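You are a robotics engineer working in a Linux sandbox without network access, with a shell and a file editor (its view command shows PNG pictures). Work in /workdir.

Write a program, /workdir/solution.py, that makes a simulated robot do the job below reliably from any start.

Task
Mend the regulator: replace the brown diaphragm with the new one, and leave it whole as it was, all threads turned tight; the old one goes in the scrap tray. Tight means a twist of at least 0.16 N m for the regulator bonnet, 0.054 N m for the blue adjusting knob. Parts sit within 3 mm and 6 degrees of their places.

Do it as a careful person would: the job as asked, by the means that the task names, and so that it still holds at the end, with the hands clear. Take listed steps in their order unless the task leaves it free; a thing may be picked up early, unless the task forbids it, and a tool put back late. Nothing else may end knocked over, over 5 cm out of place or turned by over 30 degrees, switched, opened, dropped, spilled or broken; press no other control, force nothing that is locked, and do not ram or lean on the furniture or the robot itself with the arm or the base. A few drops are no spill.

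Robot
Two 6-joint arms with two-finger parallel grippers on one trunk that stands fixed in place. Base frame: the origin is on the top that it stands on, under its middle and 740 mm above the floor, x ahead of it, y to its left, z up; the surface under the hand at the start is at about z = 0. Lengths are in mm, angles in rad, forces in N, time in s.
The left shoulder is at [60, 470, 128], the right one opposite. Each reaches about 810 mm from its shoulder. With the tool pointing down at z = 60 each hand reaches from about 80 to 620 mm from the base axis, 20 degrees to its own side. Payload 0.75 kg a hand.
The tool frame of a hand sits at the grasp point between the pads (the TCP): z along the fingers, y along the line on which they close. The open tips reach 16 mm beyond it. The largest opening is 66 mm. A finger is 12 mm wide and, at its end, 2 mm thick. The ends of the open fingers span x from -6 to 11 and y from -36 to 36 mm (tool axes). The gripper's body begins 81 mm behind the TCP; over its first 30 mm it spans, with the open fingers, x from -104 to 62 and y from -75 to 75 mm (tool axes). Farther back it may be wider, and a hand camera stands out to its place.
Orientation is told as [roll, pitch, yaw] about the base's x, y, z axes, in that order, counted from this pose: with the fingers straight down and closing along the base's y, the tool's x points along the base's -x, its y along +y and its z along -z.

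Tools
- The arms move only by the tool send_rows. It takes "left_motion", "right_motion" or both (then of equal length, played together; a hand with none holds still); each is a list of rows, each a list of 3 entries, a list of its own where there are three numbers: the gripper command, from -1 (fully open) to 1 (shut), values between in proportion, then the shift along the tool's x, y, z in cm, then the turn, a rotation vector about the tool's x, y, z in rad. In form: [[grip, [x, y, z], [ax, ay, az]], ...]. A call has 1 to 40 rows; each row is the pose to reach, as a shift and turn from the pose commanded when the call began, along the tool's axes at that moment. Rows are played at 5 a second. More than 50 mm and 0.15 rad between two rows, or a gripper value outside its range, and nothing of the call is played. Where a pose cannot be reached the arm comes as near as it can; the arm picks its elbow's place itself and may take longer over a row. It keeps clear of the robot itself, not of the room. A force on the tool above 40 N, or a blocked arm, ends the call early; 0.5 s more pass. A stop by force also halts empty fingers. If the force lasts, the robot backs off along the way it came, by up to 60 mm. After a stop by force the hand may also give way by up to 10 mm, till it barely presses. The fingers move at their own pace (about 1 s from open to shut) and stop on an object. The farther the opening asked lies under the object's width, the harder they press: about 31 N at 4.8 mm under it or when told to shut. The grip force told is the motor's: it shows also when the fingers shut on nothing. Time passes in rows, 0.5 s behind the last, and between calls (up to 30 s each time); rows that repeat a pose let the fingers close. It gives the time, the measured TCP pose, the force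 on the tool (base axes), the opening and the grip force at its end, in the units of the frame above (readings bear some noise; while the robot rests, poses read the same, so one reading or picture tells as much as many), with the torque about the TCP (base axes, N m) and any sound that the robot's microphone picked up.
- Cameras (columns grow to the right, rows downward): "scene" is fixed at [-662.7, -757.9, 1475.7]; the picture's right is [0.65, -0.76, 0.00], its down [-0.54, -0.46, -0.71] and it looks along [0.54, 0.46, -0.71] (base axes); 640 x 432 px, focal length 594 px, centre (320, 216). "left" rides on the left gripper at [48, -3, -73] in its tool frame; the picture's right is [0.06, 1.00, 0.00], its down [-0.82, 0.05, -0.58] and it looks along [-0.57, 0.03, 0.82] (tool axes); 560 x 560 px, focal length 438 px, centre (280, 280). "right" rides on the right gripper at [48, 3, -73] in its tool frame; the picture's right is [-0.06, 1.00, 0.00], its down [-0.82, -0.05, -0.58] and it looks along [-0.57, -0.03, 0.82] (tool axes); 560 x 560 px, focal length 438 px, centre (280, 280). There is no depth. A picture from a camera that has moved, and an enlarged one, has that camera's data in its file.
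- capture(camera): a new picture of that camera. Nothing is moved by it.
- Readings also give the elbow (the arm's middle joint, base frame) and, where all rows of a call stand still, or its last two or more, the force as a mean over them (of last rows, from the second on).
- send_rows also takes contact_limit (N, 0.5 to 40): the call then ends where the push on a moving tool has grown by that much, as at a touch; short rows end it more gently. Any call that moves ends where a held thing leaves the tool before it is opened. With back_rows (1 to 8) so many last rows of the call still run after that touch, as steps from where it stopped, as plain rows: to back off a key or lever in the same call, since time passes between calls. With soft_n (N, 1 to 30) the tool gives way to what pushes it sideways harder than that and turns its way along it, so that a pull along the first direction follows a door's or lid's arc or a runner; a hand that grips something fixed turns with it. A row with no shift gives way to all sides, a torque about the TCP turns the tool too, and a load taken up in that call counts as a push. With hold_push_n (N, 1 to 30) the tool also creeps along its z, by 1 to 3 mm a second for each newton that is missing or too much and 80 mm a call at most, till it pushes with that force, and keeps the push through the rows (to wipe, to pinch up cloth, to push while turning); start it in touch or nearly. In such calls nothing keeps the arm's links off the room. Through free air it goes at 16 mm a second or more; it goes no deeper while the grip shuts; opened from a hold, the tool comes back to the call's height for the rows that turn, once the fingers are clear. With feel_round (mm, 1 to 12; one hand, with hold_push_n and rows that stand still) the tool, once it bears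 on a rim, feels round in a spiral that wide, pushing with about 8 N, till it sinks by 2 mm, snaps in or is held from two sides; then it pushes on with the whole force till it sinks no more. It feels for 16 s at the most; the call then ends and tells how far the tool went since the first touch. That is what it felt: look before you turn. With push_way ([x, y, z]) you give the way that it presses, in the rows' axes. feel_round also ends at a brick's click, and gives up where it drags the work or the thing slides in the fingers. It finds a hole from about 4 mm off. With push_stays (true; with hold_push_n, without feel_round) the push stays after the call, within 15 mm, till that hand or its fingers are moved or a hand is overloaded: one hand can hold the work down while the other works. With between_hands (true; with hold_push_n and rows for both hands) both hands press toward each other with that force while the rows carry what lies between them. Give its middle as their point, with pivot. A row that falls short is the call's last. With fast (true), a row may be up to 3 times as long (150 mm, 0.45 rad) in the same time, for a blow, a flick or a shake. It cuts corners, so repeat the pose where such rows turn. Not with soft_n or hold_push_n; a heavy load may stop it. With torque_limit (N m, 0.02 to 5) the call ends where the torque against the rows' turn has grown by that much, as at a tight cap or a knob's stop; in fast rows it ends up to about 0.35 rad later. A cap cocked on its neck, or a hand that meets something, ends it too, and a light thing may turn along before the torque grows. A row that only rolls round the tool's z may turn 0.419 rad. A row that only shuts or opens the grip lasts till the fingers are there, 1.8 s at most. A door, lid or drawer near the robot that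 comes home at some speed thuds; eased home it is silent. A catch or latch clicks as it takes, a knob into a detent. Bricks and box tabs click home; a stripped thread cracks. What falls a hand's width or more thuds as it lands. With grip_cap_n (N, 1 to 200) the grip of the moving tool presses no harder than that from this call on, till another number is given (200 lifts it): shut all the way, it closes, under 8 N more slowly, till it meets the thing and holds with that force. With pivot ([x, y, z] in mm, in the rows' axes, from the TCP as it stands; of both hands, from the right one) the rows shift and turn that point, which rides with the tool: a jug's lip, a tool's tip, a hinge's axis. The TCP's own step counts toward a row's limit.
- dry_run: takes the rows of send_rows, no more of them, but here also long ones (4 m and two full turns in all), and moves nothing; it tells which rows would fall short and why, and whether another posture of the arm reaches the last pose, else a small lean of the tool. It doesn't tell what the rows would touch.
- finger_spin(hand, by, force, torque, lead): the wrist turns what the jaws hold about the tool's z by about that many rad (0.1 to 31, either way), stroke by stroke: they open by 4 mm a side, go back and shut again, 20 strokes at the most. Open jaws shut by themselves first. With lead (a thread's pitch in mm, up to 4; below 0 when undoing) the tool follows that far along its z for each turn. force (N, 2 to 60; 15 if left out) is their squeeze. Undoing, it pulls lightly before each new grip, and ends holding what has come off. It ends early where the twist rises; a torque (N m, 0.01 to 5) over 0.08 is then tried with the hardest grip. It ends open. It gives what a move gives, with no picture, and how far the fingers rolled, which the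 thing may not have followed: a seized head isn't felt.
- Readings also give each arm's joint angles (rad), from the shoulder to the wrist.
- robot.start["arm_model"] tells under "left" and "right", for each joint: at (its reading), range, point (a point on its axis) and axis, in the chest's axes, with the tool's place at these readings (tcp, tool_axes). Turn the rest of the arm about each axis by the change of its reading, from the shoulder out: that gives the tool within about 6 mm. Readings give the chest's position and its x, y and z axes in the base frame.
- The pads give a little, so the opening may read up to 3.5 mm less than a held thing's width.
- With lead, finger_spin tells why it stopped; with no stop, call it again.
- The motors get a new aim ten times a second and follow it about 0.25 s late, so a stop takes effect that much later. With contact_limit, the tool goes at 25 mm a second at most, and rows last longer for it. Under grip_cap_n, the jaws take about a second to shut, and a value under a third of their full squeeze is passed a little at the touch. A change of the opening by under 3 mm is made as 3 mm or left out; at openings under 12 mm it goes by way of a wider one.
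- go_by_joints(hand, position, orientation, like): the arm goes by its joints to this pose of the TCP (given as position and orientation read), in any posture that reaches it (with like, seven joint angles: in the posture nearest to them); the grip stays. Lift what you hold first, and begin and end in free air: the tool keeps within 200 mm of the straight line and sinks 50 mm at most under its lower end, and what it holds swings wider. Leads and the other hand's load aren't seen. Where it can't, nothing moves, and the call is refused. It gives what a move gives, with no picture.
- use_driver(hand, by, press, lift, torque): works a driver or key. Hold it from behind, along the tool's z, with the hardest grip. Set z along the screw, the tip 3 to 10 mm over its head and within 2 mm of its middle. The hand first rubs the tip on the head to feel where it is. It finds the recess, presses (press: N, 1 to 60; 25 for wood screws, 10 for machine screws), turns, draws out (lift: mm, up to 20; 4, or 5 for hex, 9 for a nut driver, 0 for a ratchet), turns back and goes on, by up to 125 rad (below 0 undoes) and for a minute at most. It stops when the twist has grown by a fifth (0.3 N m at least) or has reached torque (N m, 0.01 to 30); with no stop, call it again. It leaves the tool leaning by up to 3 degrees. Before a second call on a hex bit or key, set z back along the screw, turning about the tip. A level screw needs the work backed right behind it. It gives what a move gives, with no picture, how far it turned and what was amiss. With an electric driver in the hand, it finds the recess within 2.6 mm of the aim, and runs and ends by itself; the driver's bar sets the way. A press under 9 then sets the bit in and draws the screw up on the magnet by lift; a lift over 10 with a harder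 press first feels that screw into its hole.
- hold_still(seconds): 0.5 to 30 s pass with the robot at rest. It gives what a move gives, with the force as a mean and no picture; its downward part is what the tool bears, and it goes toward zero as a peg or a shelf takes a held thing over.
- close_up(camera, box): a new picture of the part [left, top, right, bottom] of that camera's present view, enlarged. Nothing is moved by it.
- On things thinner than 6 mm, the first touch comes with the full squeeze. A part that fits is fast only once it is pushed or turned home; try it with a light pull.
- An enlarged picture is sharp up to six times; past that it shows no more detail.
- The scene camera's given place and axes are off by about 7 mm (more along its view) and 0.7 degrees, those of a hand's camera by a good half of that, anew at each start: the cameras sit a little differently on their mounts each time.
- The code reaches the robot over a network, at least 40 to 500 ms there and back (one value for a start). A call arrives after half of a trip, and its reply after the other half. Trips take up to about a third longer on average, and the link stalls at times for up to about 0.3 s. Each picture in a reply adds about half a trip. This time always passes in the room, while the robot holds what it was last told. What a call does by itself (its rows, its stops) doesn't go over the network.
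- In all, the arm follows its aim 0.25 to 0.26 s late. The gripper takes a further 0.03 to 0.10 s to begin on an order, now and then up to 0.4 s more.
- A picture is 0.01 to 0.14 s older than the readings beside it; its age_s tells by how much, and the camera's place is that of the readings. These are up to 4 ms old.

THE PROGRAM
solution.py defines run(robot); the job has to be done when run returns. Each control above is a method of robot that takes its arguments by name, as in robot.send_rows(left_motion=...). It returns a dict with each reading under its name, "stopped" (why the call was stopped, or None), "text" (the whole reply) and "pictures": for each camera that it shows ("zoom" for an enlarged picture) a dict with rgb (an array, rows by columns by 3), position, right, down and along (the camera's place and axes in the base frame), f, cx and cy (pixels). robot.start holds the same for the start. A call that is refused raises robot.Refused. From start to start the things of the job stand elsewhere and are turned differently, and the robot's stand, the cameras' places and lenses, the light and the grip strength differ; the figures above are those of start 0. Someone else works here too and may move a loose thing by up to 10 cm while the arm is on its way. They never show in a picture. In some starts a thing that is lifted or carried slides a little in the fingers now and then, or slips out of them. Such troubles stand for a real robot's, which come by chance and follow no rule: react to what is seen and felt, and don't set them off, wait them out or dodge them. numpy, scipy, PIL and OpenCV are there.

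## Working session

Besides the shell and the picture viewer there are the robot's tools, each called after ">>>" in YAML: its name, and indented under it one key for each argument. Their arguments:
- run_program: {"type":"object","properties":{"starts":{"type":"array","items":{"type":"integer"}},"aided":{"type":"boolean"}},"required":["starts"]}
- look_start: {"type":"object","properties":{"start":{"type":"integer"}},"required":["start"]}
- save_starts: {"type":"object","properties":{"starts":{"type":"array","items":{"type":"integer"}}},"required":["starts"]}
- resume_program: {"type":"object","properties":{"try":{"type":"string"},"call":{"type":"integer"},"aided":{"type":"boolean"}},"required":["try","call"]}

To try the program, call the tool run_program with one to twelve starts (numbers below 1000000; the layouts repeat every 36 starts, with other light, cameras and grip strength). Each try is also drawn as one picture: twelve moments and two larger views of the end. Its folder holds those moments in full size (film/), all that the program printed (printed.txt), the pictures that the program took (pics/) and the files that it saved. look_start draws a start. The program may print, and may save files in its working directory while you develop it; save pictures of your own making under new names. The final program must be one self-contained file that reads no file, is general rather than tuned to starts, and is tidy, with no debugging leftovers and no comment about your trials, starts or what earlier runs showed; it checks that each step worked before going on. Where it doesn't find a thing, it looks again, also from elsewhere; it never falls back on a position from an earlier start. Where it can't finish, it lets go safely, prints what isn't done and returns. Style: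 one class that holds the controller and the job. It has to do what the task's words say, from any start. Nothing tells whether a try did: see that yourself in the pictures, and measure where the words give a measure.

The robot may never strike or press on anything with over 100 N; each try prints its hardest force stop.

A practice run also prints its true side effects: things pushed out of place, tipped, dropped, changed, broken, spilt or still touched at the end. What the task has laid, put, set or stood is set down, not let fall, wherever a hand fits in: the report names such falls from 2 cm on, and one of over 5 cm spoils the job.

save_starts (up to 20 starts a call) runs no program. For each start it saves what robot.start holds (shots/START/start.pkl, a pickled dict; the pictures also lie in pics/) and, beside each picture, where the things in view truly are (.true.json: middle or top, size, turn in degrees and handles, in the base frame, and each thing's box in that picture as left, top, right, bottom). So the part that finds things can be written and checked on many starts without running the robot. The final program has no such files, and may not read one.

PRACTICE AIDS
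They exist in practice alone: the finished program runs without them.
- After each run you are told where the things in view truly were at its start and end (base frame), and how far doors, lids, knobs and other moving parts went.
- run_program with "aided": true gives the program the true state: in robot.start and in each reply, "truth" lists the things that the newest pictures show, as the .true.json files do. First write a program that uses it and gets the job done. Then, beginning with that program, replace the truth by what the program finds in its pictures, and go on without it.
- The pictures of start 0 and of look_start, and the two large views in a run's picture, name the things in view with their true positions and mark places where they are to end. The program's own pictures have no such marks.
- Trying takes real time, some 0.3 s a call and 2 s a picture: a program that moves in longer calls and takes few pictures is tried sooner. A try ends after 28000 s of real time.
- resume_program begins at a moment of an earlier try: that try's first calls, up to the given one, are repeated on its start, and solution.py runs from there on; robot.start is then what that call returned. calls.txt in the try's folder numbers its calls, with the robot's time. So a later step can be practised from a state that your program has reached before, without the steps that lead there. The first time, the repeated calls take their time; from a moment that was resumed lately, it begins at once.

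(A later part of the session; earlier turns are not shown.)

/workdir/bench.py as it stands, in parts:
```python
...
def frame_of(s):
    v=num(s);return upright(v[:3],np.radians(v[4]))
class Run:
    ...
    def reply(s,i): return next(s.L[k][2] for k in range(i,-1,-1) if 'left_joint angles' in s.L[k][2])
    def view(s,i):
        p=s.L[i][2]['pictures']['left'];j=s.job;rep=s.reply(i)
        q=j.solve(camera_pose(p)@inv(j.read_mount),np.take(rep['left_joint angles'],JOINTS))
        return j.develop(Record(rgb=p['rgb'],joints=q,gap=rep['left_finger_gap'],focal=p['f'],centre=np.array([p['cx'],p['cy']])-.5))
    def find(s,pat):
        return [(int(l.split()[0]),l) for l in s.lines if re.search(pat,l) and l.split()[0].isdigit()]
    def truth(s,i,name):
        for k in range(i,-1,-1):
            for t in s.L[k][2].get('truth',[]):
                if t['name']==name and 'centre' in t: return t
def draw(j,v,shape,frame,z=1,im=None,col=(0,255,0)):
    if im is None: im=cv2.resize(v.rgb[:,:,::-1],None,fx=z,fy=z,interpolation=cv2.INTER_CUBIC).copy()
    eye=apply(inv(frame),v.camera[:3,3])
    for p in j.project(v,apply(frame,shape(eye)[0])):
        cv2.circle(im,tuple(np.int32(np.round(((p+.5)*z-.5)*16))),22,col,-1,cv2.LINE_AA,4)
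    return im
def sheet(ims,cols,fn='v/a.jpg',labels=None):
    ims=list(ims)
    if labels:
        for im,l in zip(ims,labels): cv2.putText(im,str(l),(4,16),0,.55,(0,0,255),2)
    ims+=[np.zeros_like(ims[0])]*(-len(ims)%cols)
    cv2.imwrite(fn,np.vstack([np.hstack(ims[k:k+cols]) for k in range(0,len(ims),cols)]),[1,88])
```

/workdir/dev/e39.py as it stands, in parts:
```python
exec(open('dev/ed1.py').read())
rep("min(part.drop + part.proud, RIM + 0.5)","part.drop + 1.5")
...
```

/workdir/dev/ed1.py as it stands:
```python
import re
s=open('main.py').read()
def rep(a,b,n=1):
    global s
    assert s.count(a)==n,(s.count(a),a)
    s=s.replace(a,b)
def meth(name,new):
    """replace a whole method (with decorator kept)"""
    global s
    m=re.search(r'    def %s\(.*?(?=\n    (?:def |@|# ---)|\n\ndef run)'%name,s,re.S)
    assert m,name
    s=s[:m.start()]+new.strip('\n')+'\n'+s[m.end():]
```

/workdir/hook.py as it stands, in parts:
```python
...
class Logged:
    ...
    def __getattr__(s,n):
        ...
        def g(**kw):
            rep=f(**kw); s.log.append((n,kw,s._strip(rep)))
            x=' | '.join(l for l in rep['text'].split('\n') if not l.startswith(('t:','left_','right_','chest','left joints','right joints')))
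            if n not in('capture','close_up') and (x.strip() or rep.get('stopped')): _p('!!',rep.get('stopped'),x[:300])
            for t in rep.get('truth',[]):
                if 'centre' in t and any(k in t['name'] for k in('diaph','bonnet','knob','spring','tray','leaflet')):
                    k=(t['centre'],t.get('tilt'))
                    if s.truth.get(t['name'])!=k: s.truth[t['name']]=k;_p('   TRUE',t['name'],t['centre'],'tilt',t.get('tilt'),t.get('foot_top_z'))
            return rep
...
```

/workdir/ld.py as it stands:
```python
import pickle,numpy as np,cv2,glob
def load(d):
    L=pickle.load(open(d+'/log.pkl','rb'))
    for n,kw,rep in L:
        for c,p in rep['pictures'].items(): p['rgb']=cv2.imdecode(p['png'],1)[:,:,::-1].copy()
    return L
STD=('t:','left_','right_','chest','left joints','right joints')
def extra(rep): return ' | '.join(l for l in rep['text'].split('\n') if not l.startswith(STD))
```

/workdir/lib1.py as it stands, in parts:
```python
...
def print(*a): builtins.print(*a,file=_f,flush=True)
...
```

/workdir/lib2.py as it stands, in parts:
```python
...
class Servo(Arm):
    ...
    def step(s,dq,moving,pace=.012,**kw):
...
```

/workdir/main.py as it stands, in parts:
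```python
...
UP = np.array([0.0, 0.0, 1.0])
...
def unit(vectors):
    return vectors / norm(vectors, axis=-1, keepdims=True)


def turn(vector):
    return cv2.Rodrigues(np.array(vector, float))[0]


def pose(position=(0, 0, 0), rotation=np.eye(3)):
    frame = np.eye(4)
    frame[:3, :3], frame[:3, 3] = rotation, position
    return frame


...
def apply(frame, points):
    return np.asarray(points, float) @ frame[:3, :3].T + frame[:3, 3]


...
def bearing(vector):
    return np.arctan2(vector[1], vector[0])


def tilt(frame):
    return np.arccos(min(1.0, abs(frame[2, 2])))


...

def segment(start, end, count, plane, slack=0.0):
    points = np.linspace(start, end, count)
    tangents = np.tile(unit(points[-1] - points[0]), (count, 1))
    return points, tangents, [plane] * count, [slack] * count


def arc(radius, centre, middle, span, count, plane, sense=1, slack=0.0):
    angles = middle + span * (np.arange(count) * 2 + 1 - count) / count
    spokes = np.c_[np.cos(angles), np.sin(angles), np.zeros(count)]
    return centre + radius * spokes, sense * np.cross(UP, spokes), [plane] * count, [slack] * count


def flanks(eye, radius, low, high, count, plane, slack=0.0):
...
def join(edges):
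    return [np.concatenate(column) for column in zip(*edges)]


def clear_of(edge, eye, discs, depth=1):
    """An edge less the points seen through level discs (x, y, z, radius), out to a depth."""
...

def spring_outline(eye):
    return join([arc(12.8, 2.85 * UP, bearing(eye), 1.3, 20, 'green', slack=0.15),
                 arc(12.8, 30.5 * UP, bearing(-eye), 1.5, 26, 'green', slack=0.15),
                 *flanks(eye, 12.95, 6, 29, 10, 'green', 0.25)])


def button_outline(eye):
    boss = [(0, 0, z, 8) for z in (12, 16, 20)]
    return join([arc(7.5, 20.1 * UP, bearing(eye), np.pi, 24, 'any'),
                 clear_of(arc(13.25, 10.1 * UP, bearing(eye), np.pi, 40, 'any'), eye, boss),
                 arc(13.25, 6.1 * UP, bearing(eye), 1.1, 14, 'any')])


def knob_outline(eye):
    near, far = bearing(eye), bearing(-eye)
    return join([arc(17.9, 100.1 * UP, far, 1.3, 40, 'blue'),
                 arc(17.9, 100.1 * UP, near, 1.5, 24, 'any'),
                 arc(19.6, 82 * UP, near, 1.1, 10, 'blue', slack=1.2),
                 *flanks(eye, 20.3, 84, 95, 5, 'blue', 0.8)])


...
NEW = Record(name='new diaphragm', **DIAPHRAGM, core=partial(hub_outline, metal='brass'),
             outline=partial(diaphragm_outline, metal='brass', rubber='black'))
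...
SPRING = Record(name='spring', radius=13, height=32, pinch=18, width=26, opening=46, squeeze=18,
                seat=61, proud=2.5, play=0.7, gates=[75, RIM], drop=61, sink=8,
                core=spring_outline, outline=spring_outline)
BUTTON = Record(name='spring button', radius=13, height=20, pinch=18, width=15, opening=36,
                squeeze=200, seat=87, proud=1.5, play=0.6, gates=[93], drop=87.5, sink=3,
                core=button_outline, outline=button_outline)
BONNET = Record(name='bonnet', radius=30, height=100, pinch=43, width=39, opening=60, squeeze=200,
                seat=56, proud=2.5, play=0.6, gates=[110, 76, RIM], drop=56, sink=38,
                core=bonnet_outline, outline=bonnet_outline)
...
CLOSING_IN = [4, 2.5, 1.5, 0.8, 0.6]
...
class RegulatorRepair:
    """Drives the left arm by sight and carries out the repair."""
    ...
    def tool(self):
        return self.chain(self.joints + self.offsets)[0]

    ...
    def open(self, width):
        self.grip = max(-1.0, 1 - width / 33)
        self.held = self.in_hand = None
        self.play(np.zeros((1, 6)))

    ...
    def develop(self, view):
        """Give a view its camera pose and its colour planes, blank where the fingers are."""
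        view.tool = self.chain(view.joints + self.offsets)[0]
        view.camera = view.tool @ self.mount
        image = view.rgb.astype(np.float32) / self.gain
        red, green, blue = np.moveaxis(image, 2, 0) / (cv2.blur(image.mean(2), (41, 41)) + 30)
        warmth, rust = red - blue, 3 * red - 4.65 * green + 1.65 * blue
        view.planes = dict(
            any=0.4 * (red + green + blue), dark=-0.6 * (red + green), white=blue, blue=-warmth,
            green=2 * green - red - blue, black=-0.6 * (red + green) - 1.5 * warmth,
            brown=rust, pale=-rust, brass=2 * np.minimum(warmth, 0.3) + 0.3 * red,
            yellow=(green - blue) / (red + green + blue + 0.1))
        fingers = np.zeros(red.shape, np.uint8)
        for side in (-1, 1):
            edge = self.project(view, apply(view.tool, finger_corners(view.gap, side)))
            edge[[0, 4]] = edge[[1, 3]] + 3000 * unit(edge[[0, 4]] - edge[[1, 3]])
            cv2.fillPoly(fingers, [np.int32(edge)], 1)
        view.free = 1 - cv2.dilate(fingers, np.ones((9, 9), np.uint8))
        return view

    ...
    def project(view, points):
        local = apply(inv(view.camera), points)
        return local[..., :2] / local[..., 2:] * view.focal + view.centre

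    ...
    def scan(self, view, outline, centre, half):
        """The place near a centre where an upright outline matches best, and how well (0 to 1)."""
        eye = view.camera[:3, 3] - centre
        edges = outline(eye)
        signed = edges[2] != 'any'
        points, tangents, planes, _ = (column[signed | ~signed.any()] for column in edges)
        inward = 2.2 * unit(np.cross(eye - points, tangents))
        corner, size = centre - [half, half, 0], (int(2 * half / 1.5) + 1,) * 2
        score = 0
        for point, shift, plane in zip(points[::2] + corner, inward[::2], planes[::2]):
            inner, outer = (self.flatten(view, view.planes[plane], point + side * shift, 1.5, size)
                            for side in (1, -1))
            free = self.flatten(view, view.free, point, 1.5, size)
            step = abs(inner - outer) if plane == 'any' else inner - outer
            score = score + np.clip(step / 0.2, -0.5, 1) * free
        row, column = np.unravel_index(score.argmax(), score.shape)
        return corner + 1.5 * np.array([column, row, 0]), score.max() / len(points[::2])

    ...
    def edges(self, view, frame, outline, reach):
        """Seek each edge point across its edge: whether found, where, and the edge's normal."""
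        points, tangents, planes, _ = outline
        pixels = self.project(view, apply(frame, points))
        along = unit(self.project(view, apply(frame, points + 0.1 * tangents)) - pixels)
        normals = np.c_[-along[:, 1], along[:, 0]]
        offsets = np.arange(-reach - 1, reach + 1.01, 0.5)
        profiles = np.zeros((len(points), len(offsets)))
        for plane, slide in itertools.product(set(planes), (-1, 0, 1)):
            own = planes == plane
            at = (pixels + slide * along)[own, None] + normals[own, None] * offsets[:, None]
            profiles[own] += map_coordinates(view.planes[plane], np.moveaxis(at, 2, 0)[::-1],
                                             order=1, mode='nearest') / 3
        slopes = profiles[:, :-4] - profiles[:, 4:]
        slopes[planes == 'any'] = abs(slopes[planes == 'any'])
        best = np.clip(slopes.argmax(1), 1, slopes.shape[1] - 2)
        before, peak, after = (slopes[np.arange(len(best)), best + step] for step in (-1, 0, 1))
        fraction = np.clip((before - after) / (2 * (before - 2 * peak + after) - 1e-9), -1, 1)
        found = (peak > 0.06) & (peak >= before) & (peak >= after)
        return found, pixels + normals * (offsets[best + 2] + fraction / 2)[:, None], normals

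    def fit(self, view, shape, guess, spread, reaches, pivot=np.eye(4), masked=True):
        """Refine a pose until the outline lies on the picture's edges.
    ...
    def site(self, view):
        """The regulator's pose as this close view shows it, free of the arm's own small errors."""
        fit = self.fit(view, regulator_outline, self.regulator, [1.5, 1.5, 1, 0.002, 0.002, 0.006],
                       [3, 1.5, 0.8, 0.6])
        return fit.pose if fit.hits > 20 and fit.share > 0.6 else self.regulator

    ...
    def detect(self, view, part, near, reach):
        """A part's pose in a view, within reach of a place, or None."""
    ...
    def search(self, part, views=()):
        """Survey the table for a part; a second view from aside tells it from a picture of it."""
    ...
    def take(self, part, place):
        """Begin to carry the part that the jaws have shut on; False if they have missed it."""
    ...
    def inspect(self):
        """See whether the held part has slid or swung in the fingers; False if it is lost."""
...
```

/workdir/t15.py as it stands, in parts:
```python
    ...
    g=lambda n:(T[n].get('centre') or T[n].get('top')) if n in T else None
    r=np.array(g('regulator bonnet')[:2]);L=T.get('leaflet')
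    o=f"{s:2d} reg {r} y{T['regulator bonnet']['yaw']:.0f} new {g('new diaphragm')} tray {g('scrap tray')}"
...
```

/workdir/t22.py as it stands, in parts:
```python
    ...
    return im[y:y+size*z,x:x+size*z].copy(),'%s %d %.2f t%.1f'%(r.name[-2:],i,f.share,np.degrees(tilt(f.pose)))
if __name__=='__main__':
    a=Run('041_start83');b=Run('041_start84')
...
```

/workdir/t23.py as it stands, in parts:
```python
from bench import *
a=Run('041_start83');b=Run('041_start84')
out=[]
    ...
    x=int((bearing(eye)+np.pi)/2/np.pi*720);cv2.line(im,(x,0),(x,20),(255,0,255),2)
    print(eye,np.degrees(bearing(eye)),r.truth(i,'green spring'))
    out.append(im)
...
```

View /workdir/v/a.jpg

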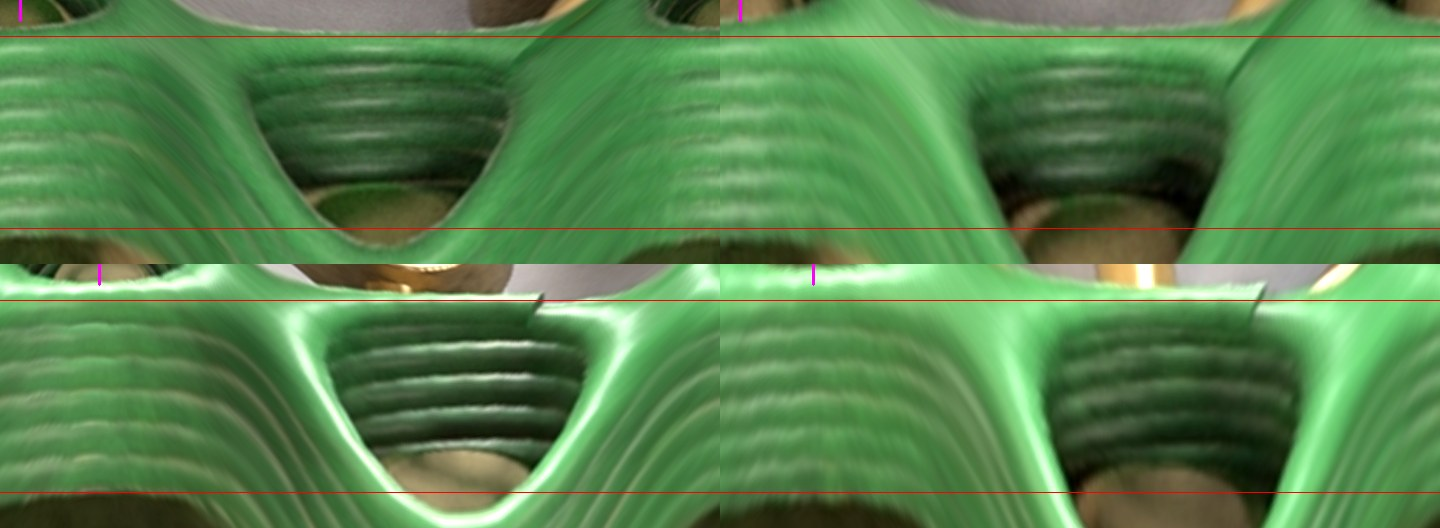

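```bash
cd /workdir && cat > t24.py <<'E'
from bench import *
def helix(eye,g,ph):
    R,W,zb,zt,rb,rt,ds,fl=g
    def wire(low,rise,start,middle,count,span):
        points,tangents,*rest=arc(R,low*UP,middle,span,count,'green',slack=.1)
        points[:,2]+=rise*((np.arctan2(points[:,1],points[:,0])-start)/(2*np.pi)%1)
        return (points+W*unit(np.cross(tangents,eye-points)),tangents,*rest)
    return join([wire(zb,rb,ph+ds,bearing(eye),24,1.3),wire(zt,rt,ph,bearing(-eye),32,1.6),*flanks(eye,fl,6,27,10,'green',.25)])
g0=np.array([11.4,1.6,1.6,27.2,3.2,3.2,0,12.9])
if __name__=='__main__':
  D=[]
  for name in('041_start83','041_start84'):
    r=Run(name);j=r.job
    for i,l in r.find(r'detect view spring <'):
        t=r.truth(i,'green spring');v=r.view(i)
        f=frame_of(re.findall(r'<.*?>',l)[-1]);f=pose(f[:3,3])
        ph=np.radians(t['yaw']+178)
        f=j.fit(v,partial(helix,g=g0,ph=ph),f,[2,2,2,.003,.003,.001],CLOSING_IN)
        eye=apply(inv(f.pose),v.camera[:3,3]);o=helix(eye,g0,ph)
        found,tg,nm=j.edges(v,f.pose,o,4)
        D.append((j,v,f.pose,ph,eye,found,tg,nm,t['foot_top_z'][0],(inv(j.site(v))@f.pose)[2,3] if t['foot_top_z'][0]>50 else None));print(name,i,round(f.share,2),np.degrees((bearing(eye)-ph)%(2*np.pi)).round(),f.pose[:3,3],norm(eye).round())
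  def res(x):
    g=x[:8];out=[]
    for k,(j,v,f,ph,eye,found,tg,nm,z,zs) in enumerate(D):
        d=x[8+5*k:13+5*k]
        out.append((((j.project(v,apply(f@pose(d[:3],turn([*d[3:]/100,0])),helix(eye,np.r_[g[:6],g0[6],g[7]],ph)[0]))-tg)*nm).sum(1))*found)
        out.append(d[3:]*3)
        if zs is not None: out.append([(zs+d[2]-61)*3])
    out.append((g-g0)*.1)
    return np.concatenate(out)
  for ds in (0,np.pi/2,np.pi,-np.pi/2):
    g0[6]=ds
    s=least_squares(res,np.r_[g0,np.zeros(5*len(D))],loss='soft_l1',f_scale=.5,max_nfev=15)
    print(ds,s.cost,s.x[:8])
E
python3 t24.py
```

```text
041_start83 213 1.0 102.0 [194.83 320.53  60.61] 154.0
041_start83 218 0.99 102.0 [195.26 320.59  60.78] 117.0
041_start83 237 0.99 99.0 [265.48 754.55  -1.56] 151.0
041_start83 316 1.0 100.0 [265.4  754.53  -1.69] 150.0
041_start83 323 1.0 99.0 [265.32 754.94  -1.3 ] 115.0
041_start83 325 1.0 98.0 [265.24 754.57  -0.83] 115.0
041_start83 365 1.0 100.0 [246.46 516.94  -0.37] 153.0
041_start83 369 1.0 43.0 [247.37 516.23   0.22] 150.0
041_start83 372 0.97 44.0 [247.38 516.62   0.65] 115.0
041_start83 425 0.96 45.0 [250.66 514.62   0.66] 150.0
041_start83 431 1.0 58.0 [250.29 514.7    0.31] 149.0
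041_start83 436 0.97 60.0 [250.3  515.13   0.3 ] 116.0
041_start83 469 1.0 63.0 [196.46 320.57  61.15] 151.0
041_start84 167 1.0 140.0 [201.59 328.32  60.95] 149.0
041_start84 171 0.97 144.0 [201.22 328.06  60.97] 113.0
041_start84 173 0.96 143.0 [201.51 327.99  60.75] 113.0
041_start84 193 1.0 143.0 [369.35  81.35  -0.81] 142.0
041_start84 259 1.0 142.0 [369.42  81.33  -0.99] 145.0
041_start84 268 1.0 141.0 [369.28  81.2   -0.04] 111.0
041_start84 273 0.97 141.0 [369.39  81.33  -0.23] 111.0
041_start84 299 0.97 144.0 [200.73 327.5   60.35] 151.0
0 123.60806919257021 [10.13  2.82  1.49 27.94  3.61  1.81  0.   12.85]
1.5707963267948966 131.42817350559272 [10.45  2.46  2.57 28.05 -0.8   1.81  1.57 12.86]
3.141592653589793 118.99230278588678 [10.84  2.02 -0.42 28.19  3.02  1.81  3.14 12.87]
-1.5707963267948966 118.29612331336997 [10.5   2.41 -0.31 28.1   4.94  1.84 -1.57 12.86]
```

```bash
cd /workdir && cat > t25.py <<'E'
# near-bottom silhouette height against azimuth from the wire's top end, from spring-with-button views
from bench import *
import glob
rows=[]
for d in sorted(glob.glob('runs/03[6-9]_*')+glob.glob('runs/040_*')):
    if d[-2:] in('72','80'): continue
    r=Run(d[5:]);j=r.job
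    for i,l in r.find(r'detect view spring <.*-> <')[2:6]:
        t=r.truth(i,'green spring');v=r.view(i)
        f=pose(frame_of(re.findall(r'<.*?>',l)[-1])[:3,3])
        def ref(eye):
            b=button_outline(eye-26*UP);b[0]=b[0]+26*UP
            return join([b,*flanks(eye,12.86,6,29,10,'green',.25)])
        f=j.fit(v,ref,f,[1,1,1,.002,.002,.001],CLOSING_IN[2:])
        if f.share<.75: continue
        eye=apply(inv(f.pose),v.camera[:3,3])
        def wire(z):
            p,tn,*rest=arc(11.3,z*UP,bearing(eye),.7,10,'green')
            return [p+1.6*unit(np.cross(tn,eye-p)),tn,*map(np.array,rest)]
        o=wire(2.7);found,tg,nm=j.edges(v,f.pose,o,5)
        m0=((j.project(v,apply(f.pose,o[0]))-tg)*nm).sum(1);m1=((j.project(v,apply(f.pose,wire(3.7)[0]))-tg)*nm).sum(1)
        z=2.7-m0/(m1-m0);u=((np.arctan2(o[0][:,1],o[0][:,0])-np.radians(t['yaw']+178))/2/np.pi)%1
        rows+=list(zip(u[found],z[found]))
rows=np.array(rows)
for k in range(20):
    s=rows[(rows[:,0]*20).astype(int)==k,1]
    if len(s): print(k/20,len(s),np.percentile(s,[25,50,75]))
E
python3 t25.py
```

```text
0.15 9 [2.34 2.46 2.82]
0.2 18 [1.71 2.64 3.05]
0.25 54 [2.7  3.09 3.62]
0.3 117 [3.03 3.26 3.58]
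0.35 108 [3.22 3.53 3.83]
0.4 98 [3.36 3.71 4.  ]
0.45 104 [3.55 3.96 4.39]
0.5 11 [2.61 3.42 4.15]
```

```bash
cd /workdir && cat > t26.py <<'E'
from bench import *
def helix(eye,ph=None,zb=2.4,zt=29.8,sl=.25,R=11.3):
    def wire(z,middle,count,span,top):
        points,tangents,*rest=arc(R,z*UP,middle,span,count,'green',slack=sl)
        if ph is not None:
            u=(np.arctan2(points[:,1],points[:,0])-ph)/(2*np.pi)%1
            points[:,2]=30.4-5.24*np.maximum(0,.5-u) if top else 1.6+5.24*u*(u<.5)
        return (points+1.6*unit(np.cross(tangents,eye-points)),tangents,*rest)
    return join([wire(zb,bearing(eye),24,1.3,0),wire(zt,bearing(-eye),28,1.5,1),*flanks(eye,12.86,6,27,10,'green',.25)])
if __name__=='__main__':
  for name in('041_start83','041_start84'):
    r=Run(name);j=r.job
    for i,l in r.find(r'detect view spring <')[::2]:
        t=r.truth(i,'green spring');v=r.view(i)
        f=pose(frame_of(re.findall(r'<.*?>',l)[-1])[:3,3]);ph=np.radians(t['yaw']+178)
        eye=apply(inv(f),v.camera[:3,3]);way=turn(-bearing(eye)*UP)
        s='%d u%.2f d%d'%(i,(bearing(eye)-ph)/2/np.pi%1,norm(eye))
        ref=j.fit(v,partial(helix,ph=ph,sl=.1),f,[2,2,2,.003,.003,.001],CLOSING_IN).pose
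        for sh in (partial(helix,ph=ph,sl=.1),helix,spring_outline):
            g=j.fit(v,sh,f,[4,4,2.5,.08,.08,.001],CLOSING_IN)
            s+=' | %.2f %s %s'%(g.share,(way@(g.pose-ref)[:3,3]).round(1),np.degrees(way@g.pose[:3,2])[:2].round(1))
        print(s)
E
python3 t26.py
```

```text
213 u0.29 d153 | 1.00 [-0.1 -0.1 -0.5] [-0.6  0.5] | 1.00 [-0.1 -0.3  0.1] [-0.5  0.9] | 1.00 [ 0.2 -0.3 -0.4] [-2.2  0.9]
237 u0.27 d151 | 1.00 [-0.   0.1 -0. ] [-0.1 -0.5] | 1.00 [-0.1  0.   0.3] [-0.3 -0.3] | 0.98 [ 0.2  0.  -0.2] [-1.5 -0.3]
323 u0.27 d115 | 1.00 [-0.   0.2 -0.4] [-1.1 -0.7] | 1.00 [-0.1  0.   0.1] [-1.1 -0.4] | 1.00 [ 0.5 -0.  -0. ] [-3.2 -0.3]
365 u0.28 d152 | 1.00 [-0.   0.1 -0.4] [-0.6 -0.2] | 1.00 [-0.1 -0.1  0. ] [-0.8  0.2] | 1.00 [ 0.3 -0.1 -0.4] [-2.8  0.2]
372 u0.12 d115 | 0.99 [-0.   0.1 -0.1] [-0.4 -0.3] | 1.00 [ 0.3 -0.   0.1] [-2.  -0.2] | 1.00 [ 0.9 -0.1  0.1] [-3.7 -0.2]
431 u0.16 d150 | 1.00 [-0.   0.1 -0.1] [-0.1 -0.3] | 1.00 [ 0.1 -0.   0.3] [-0.8 -0.1] | 1.00 [ 0.4 -0.  -0.3] [-2.4 -0.1]
469 u0.18 d150 | 1.00 [-0.  -0.1  0.4] [0.8 0.4] | 1.00 [ 0.2 -0.2  0.9] [0.2 0.6] | 1.00 [ 0.5 -0.3  0.4] [-1.5  0.7]
167 u0.39 d148 | 0.99 [-0.1  0.  -0.9] [-1.3 -0.1] | 0.94 [-0.3 -0.  -0.5] [-1.   0.1] | 0.92 [ 0. -0. -1.] [-2.4  0.1]
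173 u0.40 d112 | 0.97 [ 0.   0.1 -0.7] [-2.  -0.3] | 0.93 [-0.4 -0.  -0.1] [-0.8  0.1] | 0.88 [ 0.3  0.  -0.3] [-3.3 -0.2]
259 u0.39 d145 | 1.00 [ 0.  0. -0.] [-0.  -0.2] | 0.97 [-0.2  0.   0.3] [0.1 0.1] | 0.95 [ 0.   0.  -0.5] [-1.4  0.1]
273 u0.39 d111 | 0.99 [ 0.   0.1 -0.2] [-0.5 -0.3] | 0.92 [-0.2  0.   0.2] [-0.3 -0.1] | 0.89 [0.3 0.  0. ] [-2.3 -0.2]
```

```bash
cd /workdir && python3 - <<'E'
exec(open('dev/ed1.py').read())
a=s.index('def spring_outline');b=s.index('def knob_outline')
s=s[:a]+'''def spring_outline(eye):
    edges = flanks(eye, 12.86, 6, 27, 10, 'green', 0.25)
    for height, side, span in ((2.5, eye, 1.3), (30, -eye, 1.5)):
        wire, tangents, *rest = arc(11.3, height * UP, bearing(side), span, 26, 'green', slack=0.25)
        edges.append((wire + 1.6 * unit(np.cross(tangents, eye - wire)), tangents, *rest))
    return join(edges)


def button_outline(eye):
    near, boss = bearing(eye), [(0, 0, z, 8) for z in (12, 16, 20)]
    return join([arc(7.5, 20.1 * UP, near, np.pi, 30, 'any'),
                 arc(7.5, 10.1 * UP, near, 1.1, 12, 'any'),
                 clear_of(arc(13.25, 10.1 * UP, near, np.pi, 40, 'any'), eye, boss),
                 arc(13.25, 6.1 * UP, near, 1.1, 18, 'any')])


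'''+s[b:]
open('main.py','w').write(s)
E
cat > t27.py <<'E'
# replay take/inspect for a part on recorded views
from bench import *
import sys
def replay(name,part,show=None):
    r=Run(name);j=r.job;cur=None;place=None;out=[]
    tn={'spring':'green spring','bonnet':'regulator bonnet'}.get(part.name,part.name)
    j.feel_down=lambda:None;j.open=lambda w:None
    def at(i):
        v=r.view(i);j.joints=v.joints;j.reply=r.reply(i);j.view=v;j.look=lambda:v;return v
    for l in r.lines:
        m=re.search(r'> bring (.*?) g ',l)
        if m: cur=m[1]
        if cur!=part.name or not l.split()[0].isdigit(): continue
        i=int(l.split()[0])
        if ' detect view' in l and l.rstrip().endswith('>'):
            v=at(i);j.held=None
            g=frame_of(re.findall(r'<.*?>',l)[0])
            place=j.detect(v,part,g,40)
            out.append((i,'det',None if place is None else (place[:3,3].round(1),np.degrees(tilt(place)).round(1))))
            if place is None: place=g
        elif ' shut ' in l and r.L[i+1][0]=='capture':
            v=at(i+1);j.take(part,place);out.append((i+1,'take',(j.in_hand[:3,3].round(1),np.degrees(j.in_hand[:2,2]).round(1))))
        elif ' inspect ' in l and j.held:
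            k=max(k for k in range(i+1) if r.L[k][0]=='capture')
            if k<i: k=max(q for q in range(k) if r.L[q][0]=='capture')
            v=at(k);ok=j.inspect();t=r.truth(k,tn)
            out.append((k,'insp',(j.in_hand[:3,3].round(1),np.degrees(j.in_hand[:2,2]).round(1)) if ok else None))
            if show is not None and (k in show):
                f=v.tool@j.in_hand;im=draw(j,v,part.outline,f,2);c=np.clip(j.project(v,apply(f,part.height/2*UP)),100,460);x,y=np.int32((c-100)*2)
                IMS.append((im[y:y+400,x:x+400].copy(),'%s %d'%(name[-2:],k)))
    return out
IMS=[]
if __name__=='__main__':
    for n,sh in (('041_start83',[196,201,484,493,497,522,560,592]),('041_start84',[146,151,316,325])):
        for o in replay(n,BUTTON,sh): print(*o)
    sheet([x[0] for x in IMS],4,labels=[x[1] for x in IMS])
E
python3 t27.py
```

```text
188 det (array([194.4, 320.4,  87. ]), np.float64(0.0))
192 det (array([194.9, 320.5,  86.7]), np.float64(0.0))
194 take (array([-0.4, -0.2, 28.3]), array([0.3, 0.2]))
196 insp (array([ 0.1, -0.3, 27.8]), array([-0.4,  0.2]))
201 insp (array([-0.2, -0.3, 27.9]), array([0.4, 0.2]))
203 insp (array([-0.1, -0.3, 28. ]), array([0.1, 0.2]))
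208 det (array([289.8, -28.9,  -2.1]), np.float64(0.3))
474 det (array([289.9, -29. ,  -1.9]), np.float64(0.4))
476 det (array([290. , -29. ,  -2.3]), np.float64(0.2))
478 take (array([-0.2, -0.2, 27.2]), array([0.2, 0. ]))
480 insp (array([-0.2, -0.2, 27.2]), array([ 0.2, -0.1]))
484 insp (array([-0.3, -0.2, 27.7]), array([-0.2,  0.1]))
491 insp (array([-0.2, -0.2, 27.4]), array([0.2, 0. ]))
493 insp (array([-0.3, -0.2, 27.6]), array([-0.2,  0.2]))
502 det (array([195.4, 319.7,  86.7]), np.float64(0.0))
508 det (array([194.8, 320.3,  86.8]), np.float64(0.0))
511 det (array([195.2, 320. ,  86.9]), np.float64(0.0))
513 take (array([-0.6, -0.2, 27.9]), array([0.1, 0. ]))
515 insp (array([-0.5, -0.3, 27.9]), array([-0.3,  0.1]))
519 insp (array([-0.7, -0.2, 28.1]), array([0. , 0.2]))
522 insp (array([-0.3, -0.4, 26.9]), array([0.7, 0.2]))
524 insp (array([-0.6, -0.3, 28. ]), array([0. , 0.2]))
530 insp (array([-0.7, -0.3, 28. ]), array([0.2, 0.2]))
532 insp (array([-0.7, -0.2, 28. ]), array([0.2, 0.2]))
541 det (array([245.9, 519.6,  -0.2]), np.float64(0.4))
547 det (array([245.8, 520. ,  -0.1]), np.float64(0.5))
551 det (array([245.7, 520. ,   0. ]), np.float64(0.5))
553 take (array([-0.2, -0.2, 27.3]), array([0.5, 0.1]))
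555 insp (array([-0.2, -0.3, 27.4]), array([0.7, 0.2]))
565 det (array([195.5, 319.2,  86.8]), np.float64(0.0))
571 det (array([195.3, 319.5,  87. ]), np.float64(0.0))
575 det (array([195.4, 319.3,  86.9]), np.float64(0.0))
577 take (array([-0.3, -0.3, 27.2]), array([0. , 0.3]))
579 insp (array([-0.2, -0.4, 27. ]), array([0. , 0.6]))
583 insp (array([-0.2, -0.4, 27.1]), array([0.1, 0.8]))
586 insp (array([-0.2, -0.3, 27.1]), array([0.1, 0.6]))
592 insp (array([-0.4, -0.4, 27. ]), array([0.6, 0.6]))
596 det (array([194.3, 321.1,  87. ]), np.float64(0.0))
140 det (array([201.1, 327.8,  86.8]), np.float64(0.0))
142 det (array([201.3, 327.9,  86.7]), np.float64(0.0))
144 take (array([ 0. ,  0.1, 28.4]), array([-0. ,  0.1]))
146 insp (array([-0.1,  0.1, 28.4]), array([0.3, 0.2]))
151 insp (array([-0.2,  0.2, 28.9]), array([-0.1,  0.3]))
153 insp (array([-0.2,  0.2, 29. ]), array([-0.3,  0.1]))
161 det (array([260.7,  32.4,   0.6]), np.float64(0.3))
304 det (array([260.6,  32.6,   0.4]), np.float64(0.3))
308 det (array([260.3,  32.4,   0.5]), np.float64(0.1))
310 take (array([-0.9,  0.3, 27.4]), array([ 0.6, -0.2]))
312 insp (array([-1. ,  0.3, 27.4]), array([ 0.6, -0.3]))
316 insp (array([-0.9,  0.3, 27.4]), array([ 0.4, -0.3]))
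320 insp (array([-0.8,  0.3, 27.3]), array([ 0.3, -0.1]))
325 insp (array([-0.8,  0.3, 27.3]), array([ 0.5, -0.3]))
329 det (array([200.3, 327.3,  87.1]), np.float64(0.0))
```

View /workdir/v/a.jpg

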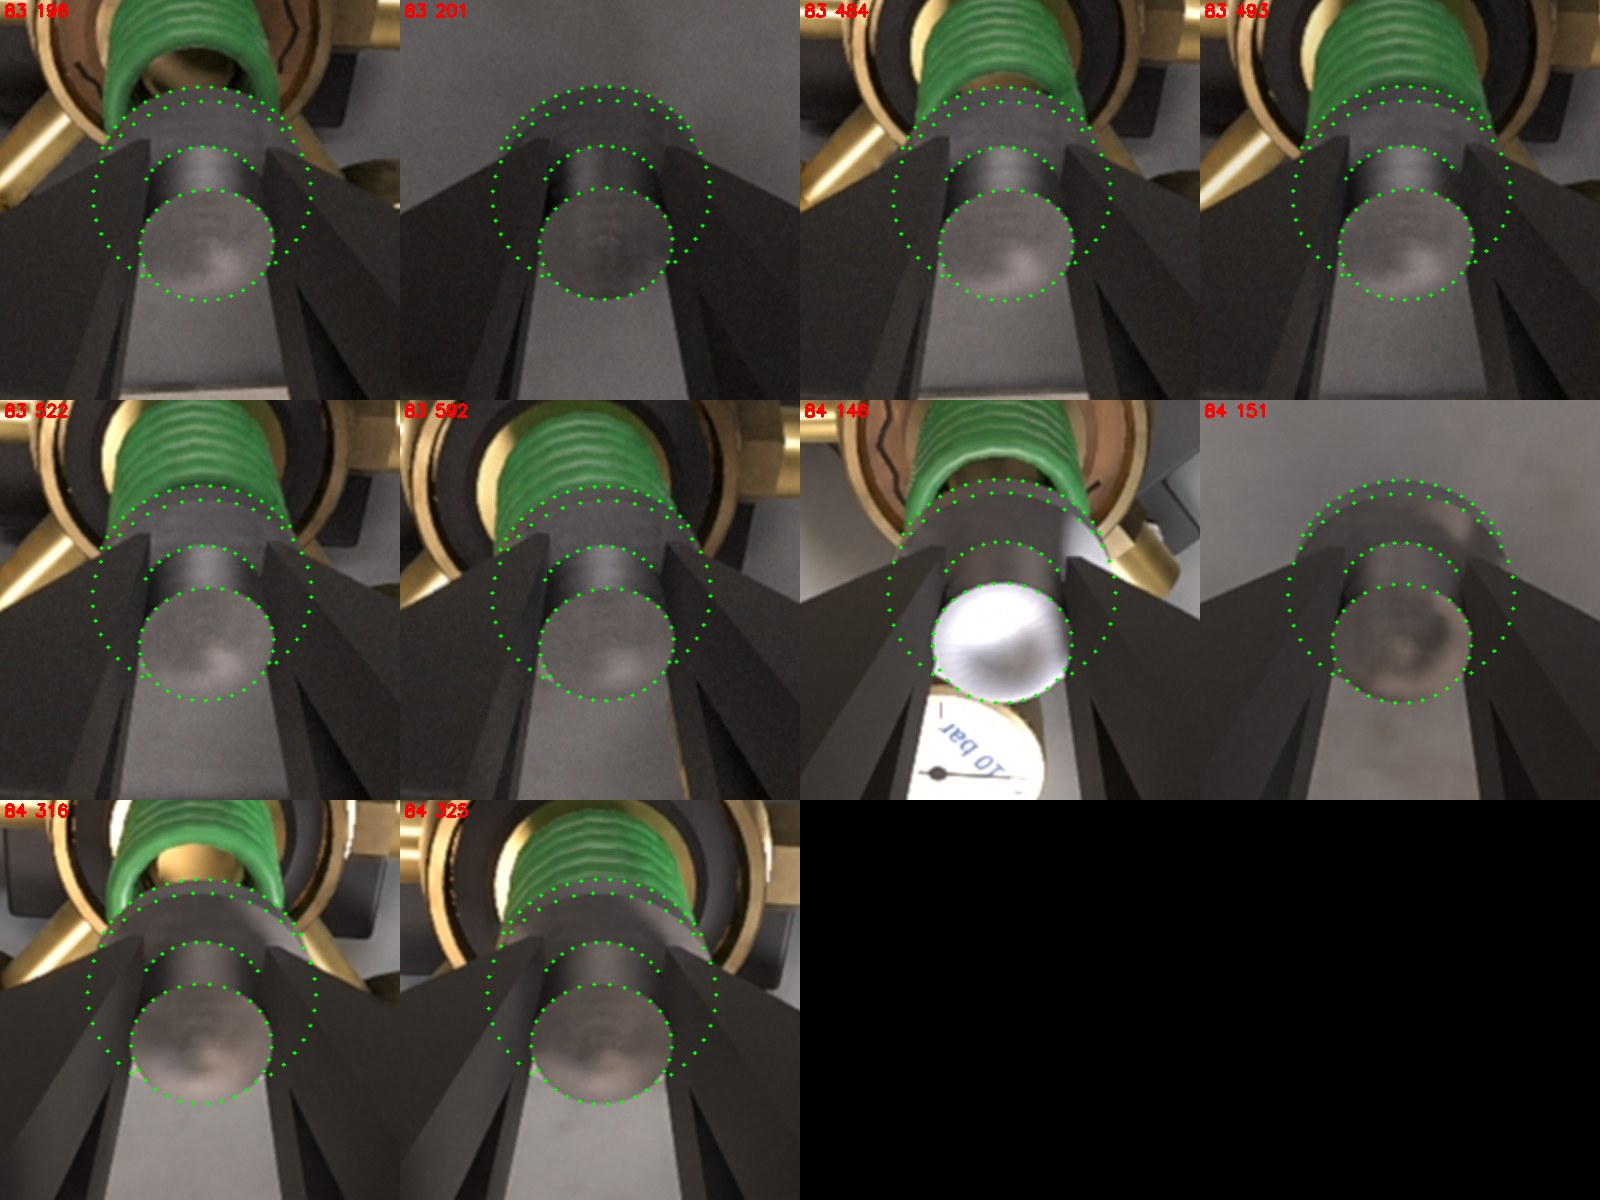

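```bash
cd /workdir && cp main.py old/main_041.py && python3 - <<'E'
exec(open('dev/ed1.py').read())
a=s.index("        profiles = np.zeros((len(points), len(offsets)))");b=s.index("        best = np.clip(slopes.argmax(1)")
s=s[:a]+'''        slopes = np.zeros((len(points), len(offsets) - 4))
        for plane in set(planes):
            own = planes == plane
            across = pixels[own, None] + normals[own, None] * offsets[:, None]
            profile = sum(cv2.remap(view.planes[plane], np.float32(across + slide * along[own, None]),
                                    None, cv2.INTER_LINEAR, borderMode=cv2.BORDER_REPLICATE)
                          for slide in (-1, 0, 1)) / 3
            slopes[own] = contrast(profile[:, :-4] - profile[:, 4:])
'''+s[b:]
rep("""            step = abs(inner - outer) if plane == 'any' else inner - outer
            score = score + np.clip(step / 0.2, -0.5, 1) * free
""","""            score = score + np.clip(contrast(inner - outer) / 0.2, -0.5, 1) * free
""")
rep("any=0.4 * (red + green + blue),","any=0.7 * np.dstack([red, green, blue]),")
rep("""def segment(start""","""def contrast(step):
    \"\"\"The size of a step in colour, or a step in a single plane with its sign.\"\"\"
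    return norm(step, axis=2) if step.ndim == 3 else step


def segment(start""")
open('main.py','w').write(s)
E
cat > t28.py <<'E'
import sys,importlib.util,numpy as np
if len(sys.argv)>2:
    sp=importlib.util.spec_from_file_location('main',sys.argv[2]);m=importlib.util.module_from_spec(sp);sys.modules['main']=m;sp.loader.exec_module(m)
from t27 import *
part={'b':BUTTON,'n':NEW,'o':BONNET,'s':SPRING}[sys.argv[1][0]]
F=RegulatorRepair.fit;S=[]
def fit(self,v,shape,*a,**k):
    f=F(self,v,shape,*a,**k)
    if shape is not regulator_outline: S.append((id(v),f.share,v))
    return f
RegulatorRepair.fit=fit
for n in sys.argv[1].split(',')[1:]:
    S.clear();o=replay(n,part);best={}
    for k,s,v in S: best[k]=max(best.get(k,0),s)
    b=np.array(list(best.values()))
    dev=[];g=None
    for i,k,x in o:
        if k=='take': g=x
        if k=='insp': dev.append(np.r_[x[0]-g[0],x[1]-g[1]] if x else np.full(5,99))
    print(n,'share min/25/50',np.percentile(b,[0,25,50]),'fits',len(S),'none',sum(x is None for _,_,x in o),'dev max',abs(np.array(dev)).max(0)[[0,2,3]],'rms',np.sqrt((np.array(dev)**2).mean(0))[[0,2,3]])
E
for p in b,041_start83,041_start84 n,040_start77,040_start73,040_start75,040_start76,039_start66 o,040_start77,040_start73,040_start75,040_start76,039_start66; do python3 t28.py $p old/main_041.py; echo; python3 t28.py $p; echo ======; done
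```

```text
041_start83 share min/25/50 [0.61 0.7  0.77] fits 171 none 0 dev max [0.5 1.  0.7] rms [0.18 0.34 0.32]
041_start84 share min/25/50 [0.65 0.76 0.77] fits 35 none 0 dev max [0.2 0.6 0.3] rms [0.13 0.3  0.22]

041_start83 share min/25/50 [0.65 0.75 0.79] fits 98 none 0 dev max [0.2 1.  0.8] rms [0.11 0.33 0.33]
041_start84 share min/25/50 [0.68 0.76 0.8 ] fits 19 none 0 dev max [0.3 0.6 0.4] rms [0.19 0.31 0.22]
======
040_start77 share min/25/50 [0.62 0.75 0.82] fits 99 none 0 dev max [0.3 3.9 4.7] rms [0.11 1.34 1.59]
040_start73 share min/25/50 [0.81 0.87 0.88] fits 17 none 0 dev max [0.2 0.7 0.8] rms [0.09 0.27 0.27]
040_start75 share min/25/50 [0.84 0.89 0.9 ] fits 8 none 0 dev max [0.2 0.8 0.4] rms [0.12 0.42 0.24]
040_start76 share min/25/50 [0.87 0.9  0.91] fits 8 none 0 dev max [0.1 0.4 0.5] rms [0.07 0.21 0.26]
039_start66 share min/25/50 [0.75 0.89 0.92] fits 17 none 0 dev max [0.1 0.6 0.6] rms [0.07 0.22 0.22]

040_start77 share min/25/50 [0.62 0.75 0.82] fits 102 none 0 dev max [0.3 3.9 4.7] rms [0.11 1.33 1.59]
040_start73 share min/25/50 [0.81 0.88 0.9 ] fits 17 none 0 dev max [0.2 0.7 0.8] rms [0.09 0.26 0.32]
040_start75 share min/25/50 [0.84 0.89 0.91] fits 8 none 0 dev max [0.2 0.8 0.4] rms [0.12 0.42 0.24]
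040_start76 share min/25/50 [0.87 0.89 0.91] fits 8 none 0 dev max [0.1 0.4 0.5] rms [0.07 0.21 0.26]
039_start66 share min/25/50 [0.75 0.89 0.93] fits 17 none 0 dev max [0.1 0.7 0.7] rms [0.07 0.25 0.25]
======

======Traceback (most recent call last):
  File "/workdir/t28.py", line 13, in <module>
    S.clear();o=replay(n,part);best={}
                ~~~~~~^^^^^^^^
  File "/workdir/t27.py", line 13, in replay
    if cur!=part.name or not l.split()[0].isdigit(): continue
                             ~~~~~~~~~^^^
IndexError: list index out of range
Traceback (most recent call last):
  File "/workdir/t28.py", line 13, in <module>
    S.clear();o=replay(n,part);best={}
                ~~~~~~^^^^^^^^
  File "/workdir/t27.py", line 13, in replay
    if cur!=part.name or not l.split()[0].isdigit(): continue
                             ~~~~~~~~~^^^
IndexError: list index out of range
```

```bash
cd /workdir && sed -i "s/if cur!=part.name or not l.split()\[0\].isdigit(): continue/if cur!=part.name or not l.strip() or not l.split()[0].isdigit(): continue/" t27.py && python3 t28.py o,040_start77,040_start73,040_start75,040_start76,039_start66 old/main_041.py; python3 t28.py o,040_start77,040_start73,040_start75,040_start76,039_start66; python3 - <<'E'
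from t27 import *
for o in replay('040_start77',NEW,[206,211,218,220,226,236,242,252]): print(*o)
sheet([x[0] for x in IMS],4,labels=[x[1] for x in IMS])
E
```

```text
040_start77 share min/25/50 [0.61 0.69 0.72] fits 135 none 0 dev max [0.4 0.4 0.8] rms [0.16 0.15 0.28]
040_start73 share min/25/50 [0.62 0.73 0.79] fits 45 none 0 dev max [0.4 0.5 0.3] rms [0.13 0.18 0.12]
040_start75 share min/25/50 [0.67 0.75 0.81] fits 23 none 0 dev max [0.7 2.7 0.8] rms [0.61 2.42 0.69]
040_start76 share min/25/50 [0.74 0.82 0.84] fits 17 none 0 dev max [0.2 0.3 0.7] rms [0.09 0.14 0.26]
039_start66 share min/25/50 [0.7  0.74 0.77] fits 59 none 0 dev max [0.1 0.5 0.2] rms [0.04 0.2  0.11]
040_start77 share min/25/50 [0.62 0.69 0.73] fits 117 none 0 dev max [0.4 0.4 0.8] rms [0.16 0.15 0.28]
040_start73 share min/25/50 [0.6  0.74 0.8 ] fits 37 none 0 dev max [0.4 0.5 0.3] rms [0.13 0.18 0.12]
040_start75 share min/25/50 [0.67 0.75 0.82] fits 19 none 0 dev max [0.7 2.7 0.8] rms [0.61 2.42 0.69]
040_start76 share min/25/50 [0.76 0.83 0.85] fits 15 none 0 dev max [0.2 0.3 0.7] rms [0.08 0.15 0.26]
039_start66 share min/25/50 [0.69 0.76 0.79] fits 39 none 0 dev max [0.1 0.5 0.2] rms [0.04 0.2  0.11]
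198 det (array([132.8, 161.7,  -0.1]), np.float64(0.5))
202 det (array([132.9, 161.7,   0. ]), np.float64(0.4))
204 take (array([-1.5, -0.1, 23. ]), array([-4.,  0.]))
206 insp (array([-1.5, -0.1, 22.9]), array([-4.,  0.]))
210 insp (array([-1.5, -0.1, 22.9]), array([-4.1, -0. ]))
213 insp (array([-1.5, -0.1, 22.8]), array([-4. ,  0.1]))
218 insp (array([-1.2, -0.2, 19.1]), array([ 0.7, -0.1]))
220 insp (array([-1.4, -0.1, 21.1]), array([-1.7, -0. ]))
223 insp (array([-1.5, -0.1, 22.8]), array([-4.2, -0.2]))
226 insp (array([-1.5, -0.1, 22.8]), array([-4.2, -0.1]))
229 insp (array([-1.4, -0.1, 20.9]), array([-1.3, -0.3]))
235 insp (array([-1.5, -0.1, 22.8]), array([-4.1, -0.3]))
239 insp (array([-1.5, -0.1, 22.9]), array([-4.2, -0.1]))
242 insp (array([-1.2, -0.1, 19.9]), array([-0.5, -0.2]))
244 insp (array([-1.5, -0.1, 22.4]), array([-3.3, -0.3]))
246 insp (array([-1.5, -0. , 22.9]), array([-4.2, -0.4]))
252 insp (array([-1.5, -0. , 23. ]), array([-3.8, -0.2]))
254 insp (array([-1.5,  0. , 22.9]), array([-3.9, -0.2]))
262 det (array([319.5, 555.2,  -0.3]), np.float64(1.1))
266 det (array([319.6, 555.2,  -1.1]), np.float64(0.3))
270 det (array([319.6, 555.3,  -0.9]), np.float64(0.4))
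272 take (array([-1.3, -0.1, 22.7]), array([0.8, 0. ]))
274 insp (array([-1.3, -0.1, 22.7]), array([0.8, 0.1]))
279 insp (array([-1.3, -0.1, 22.7]), array([ 0.7, -0.2]))
285 insp (array([-1.3, -0.2, 22.6]), array([ 0.7, -0. ]))
288 insp (array([-1.2, -0.1, 22.2]), array([ 1.1, -0.1]))
292 det (array([248.7, 271.1,  57.2]), np.float64(0.0))
```

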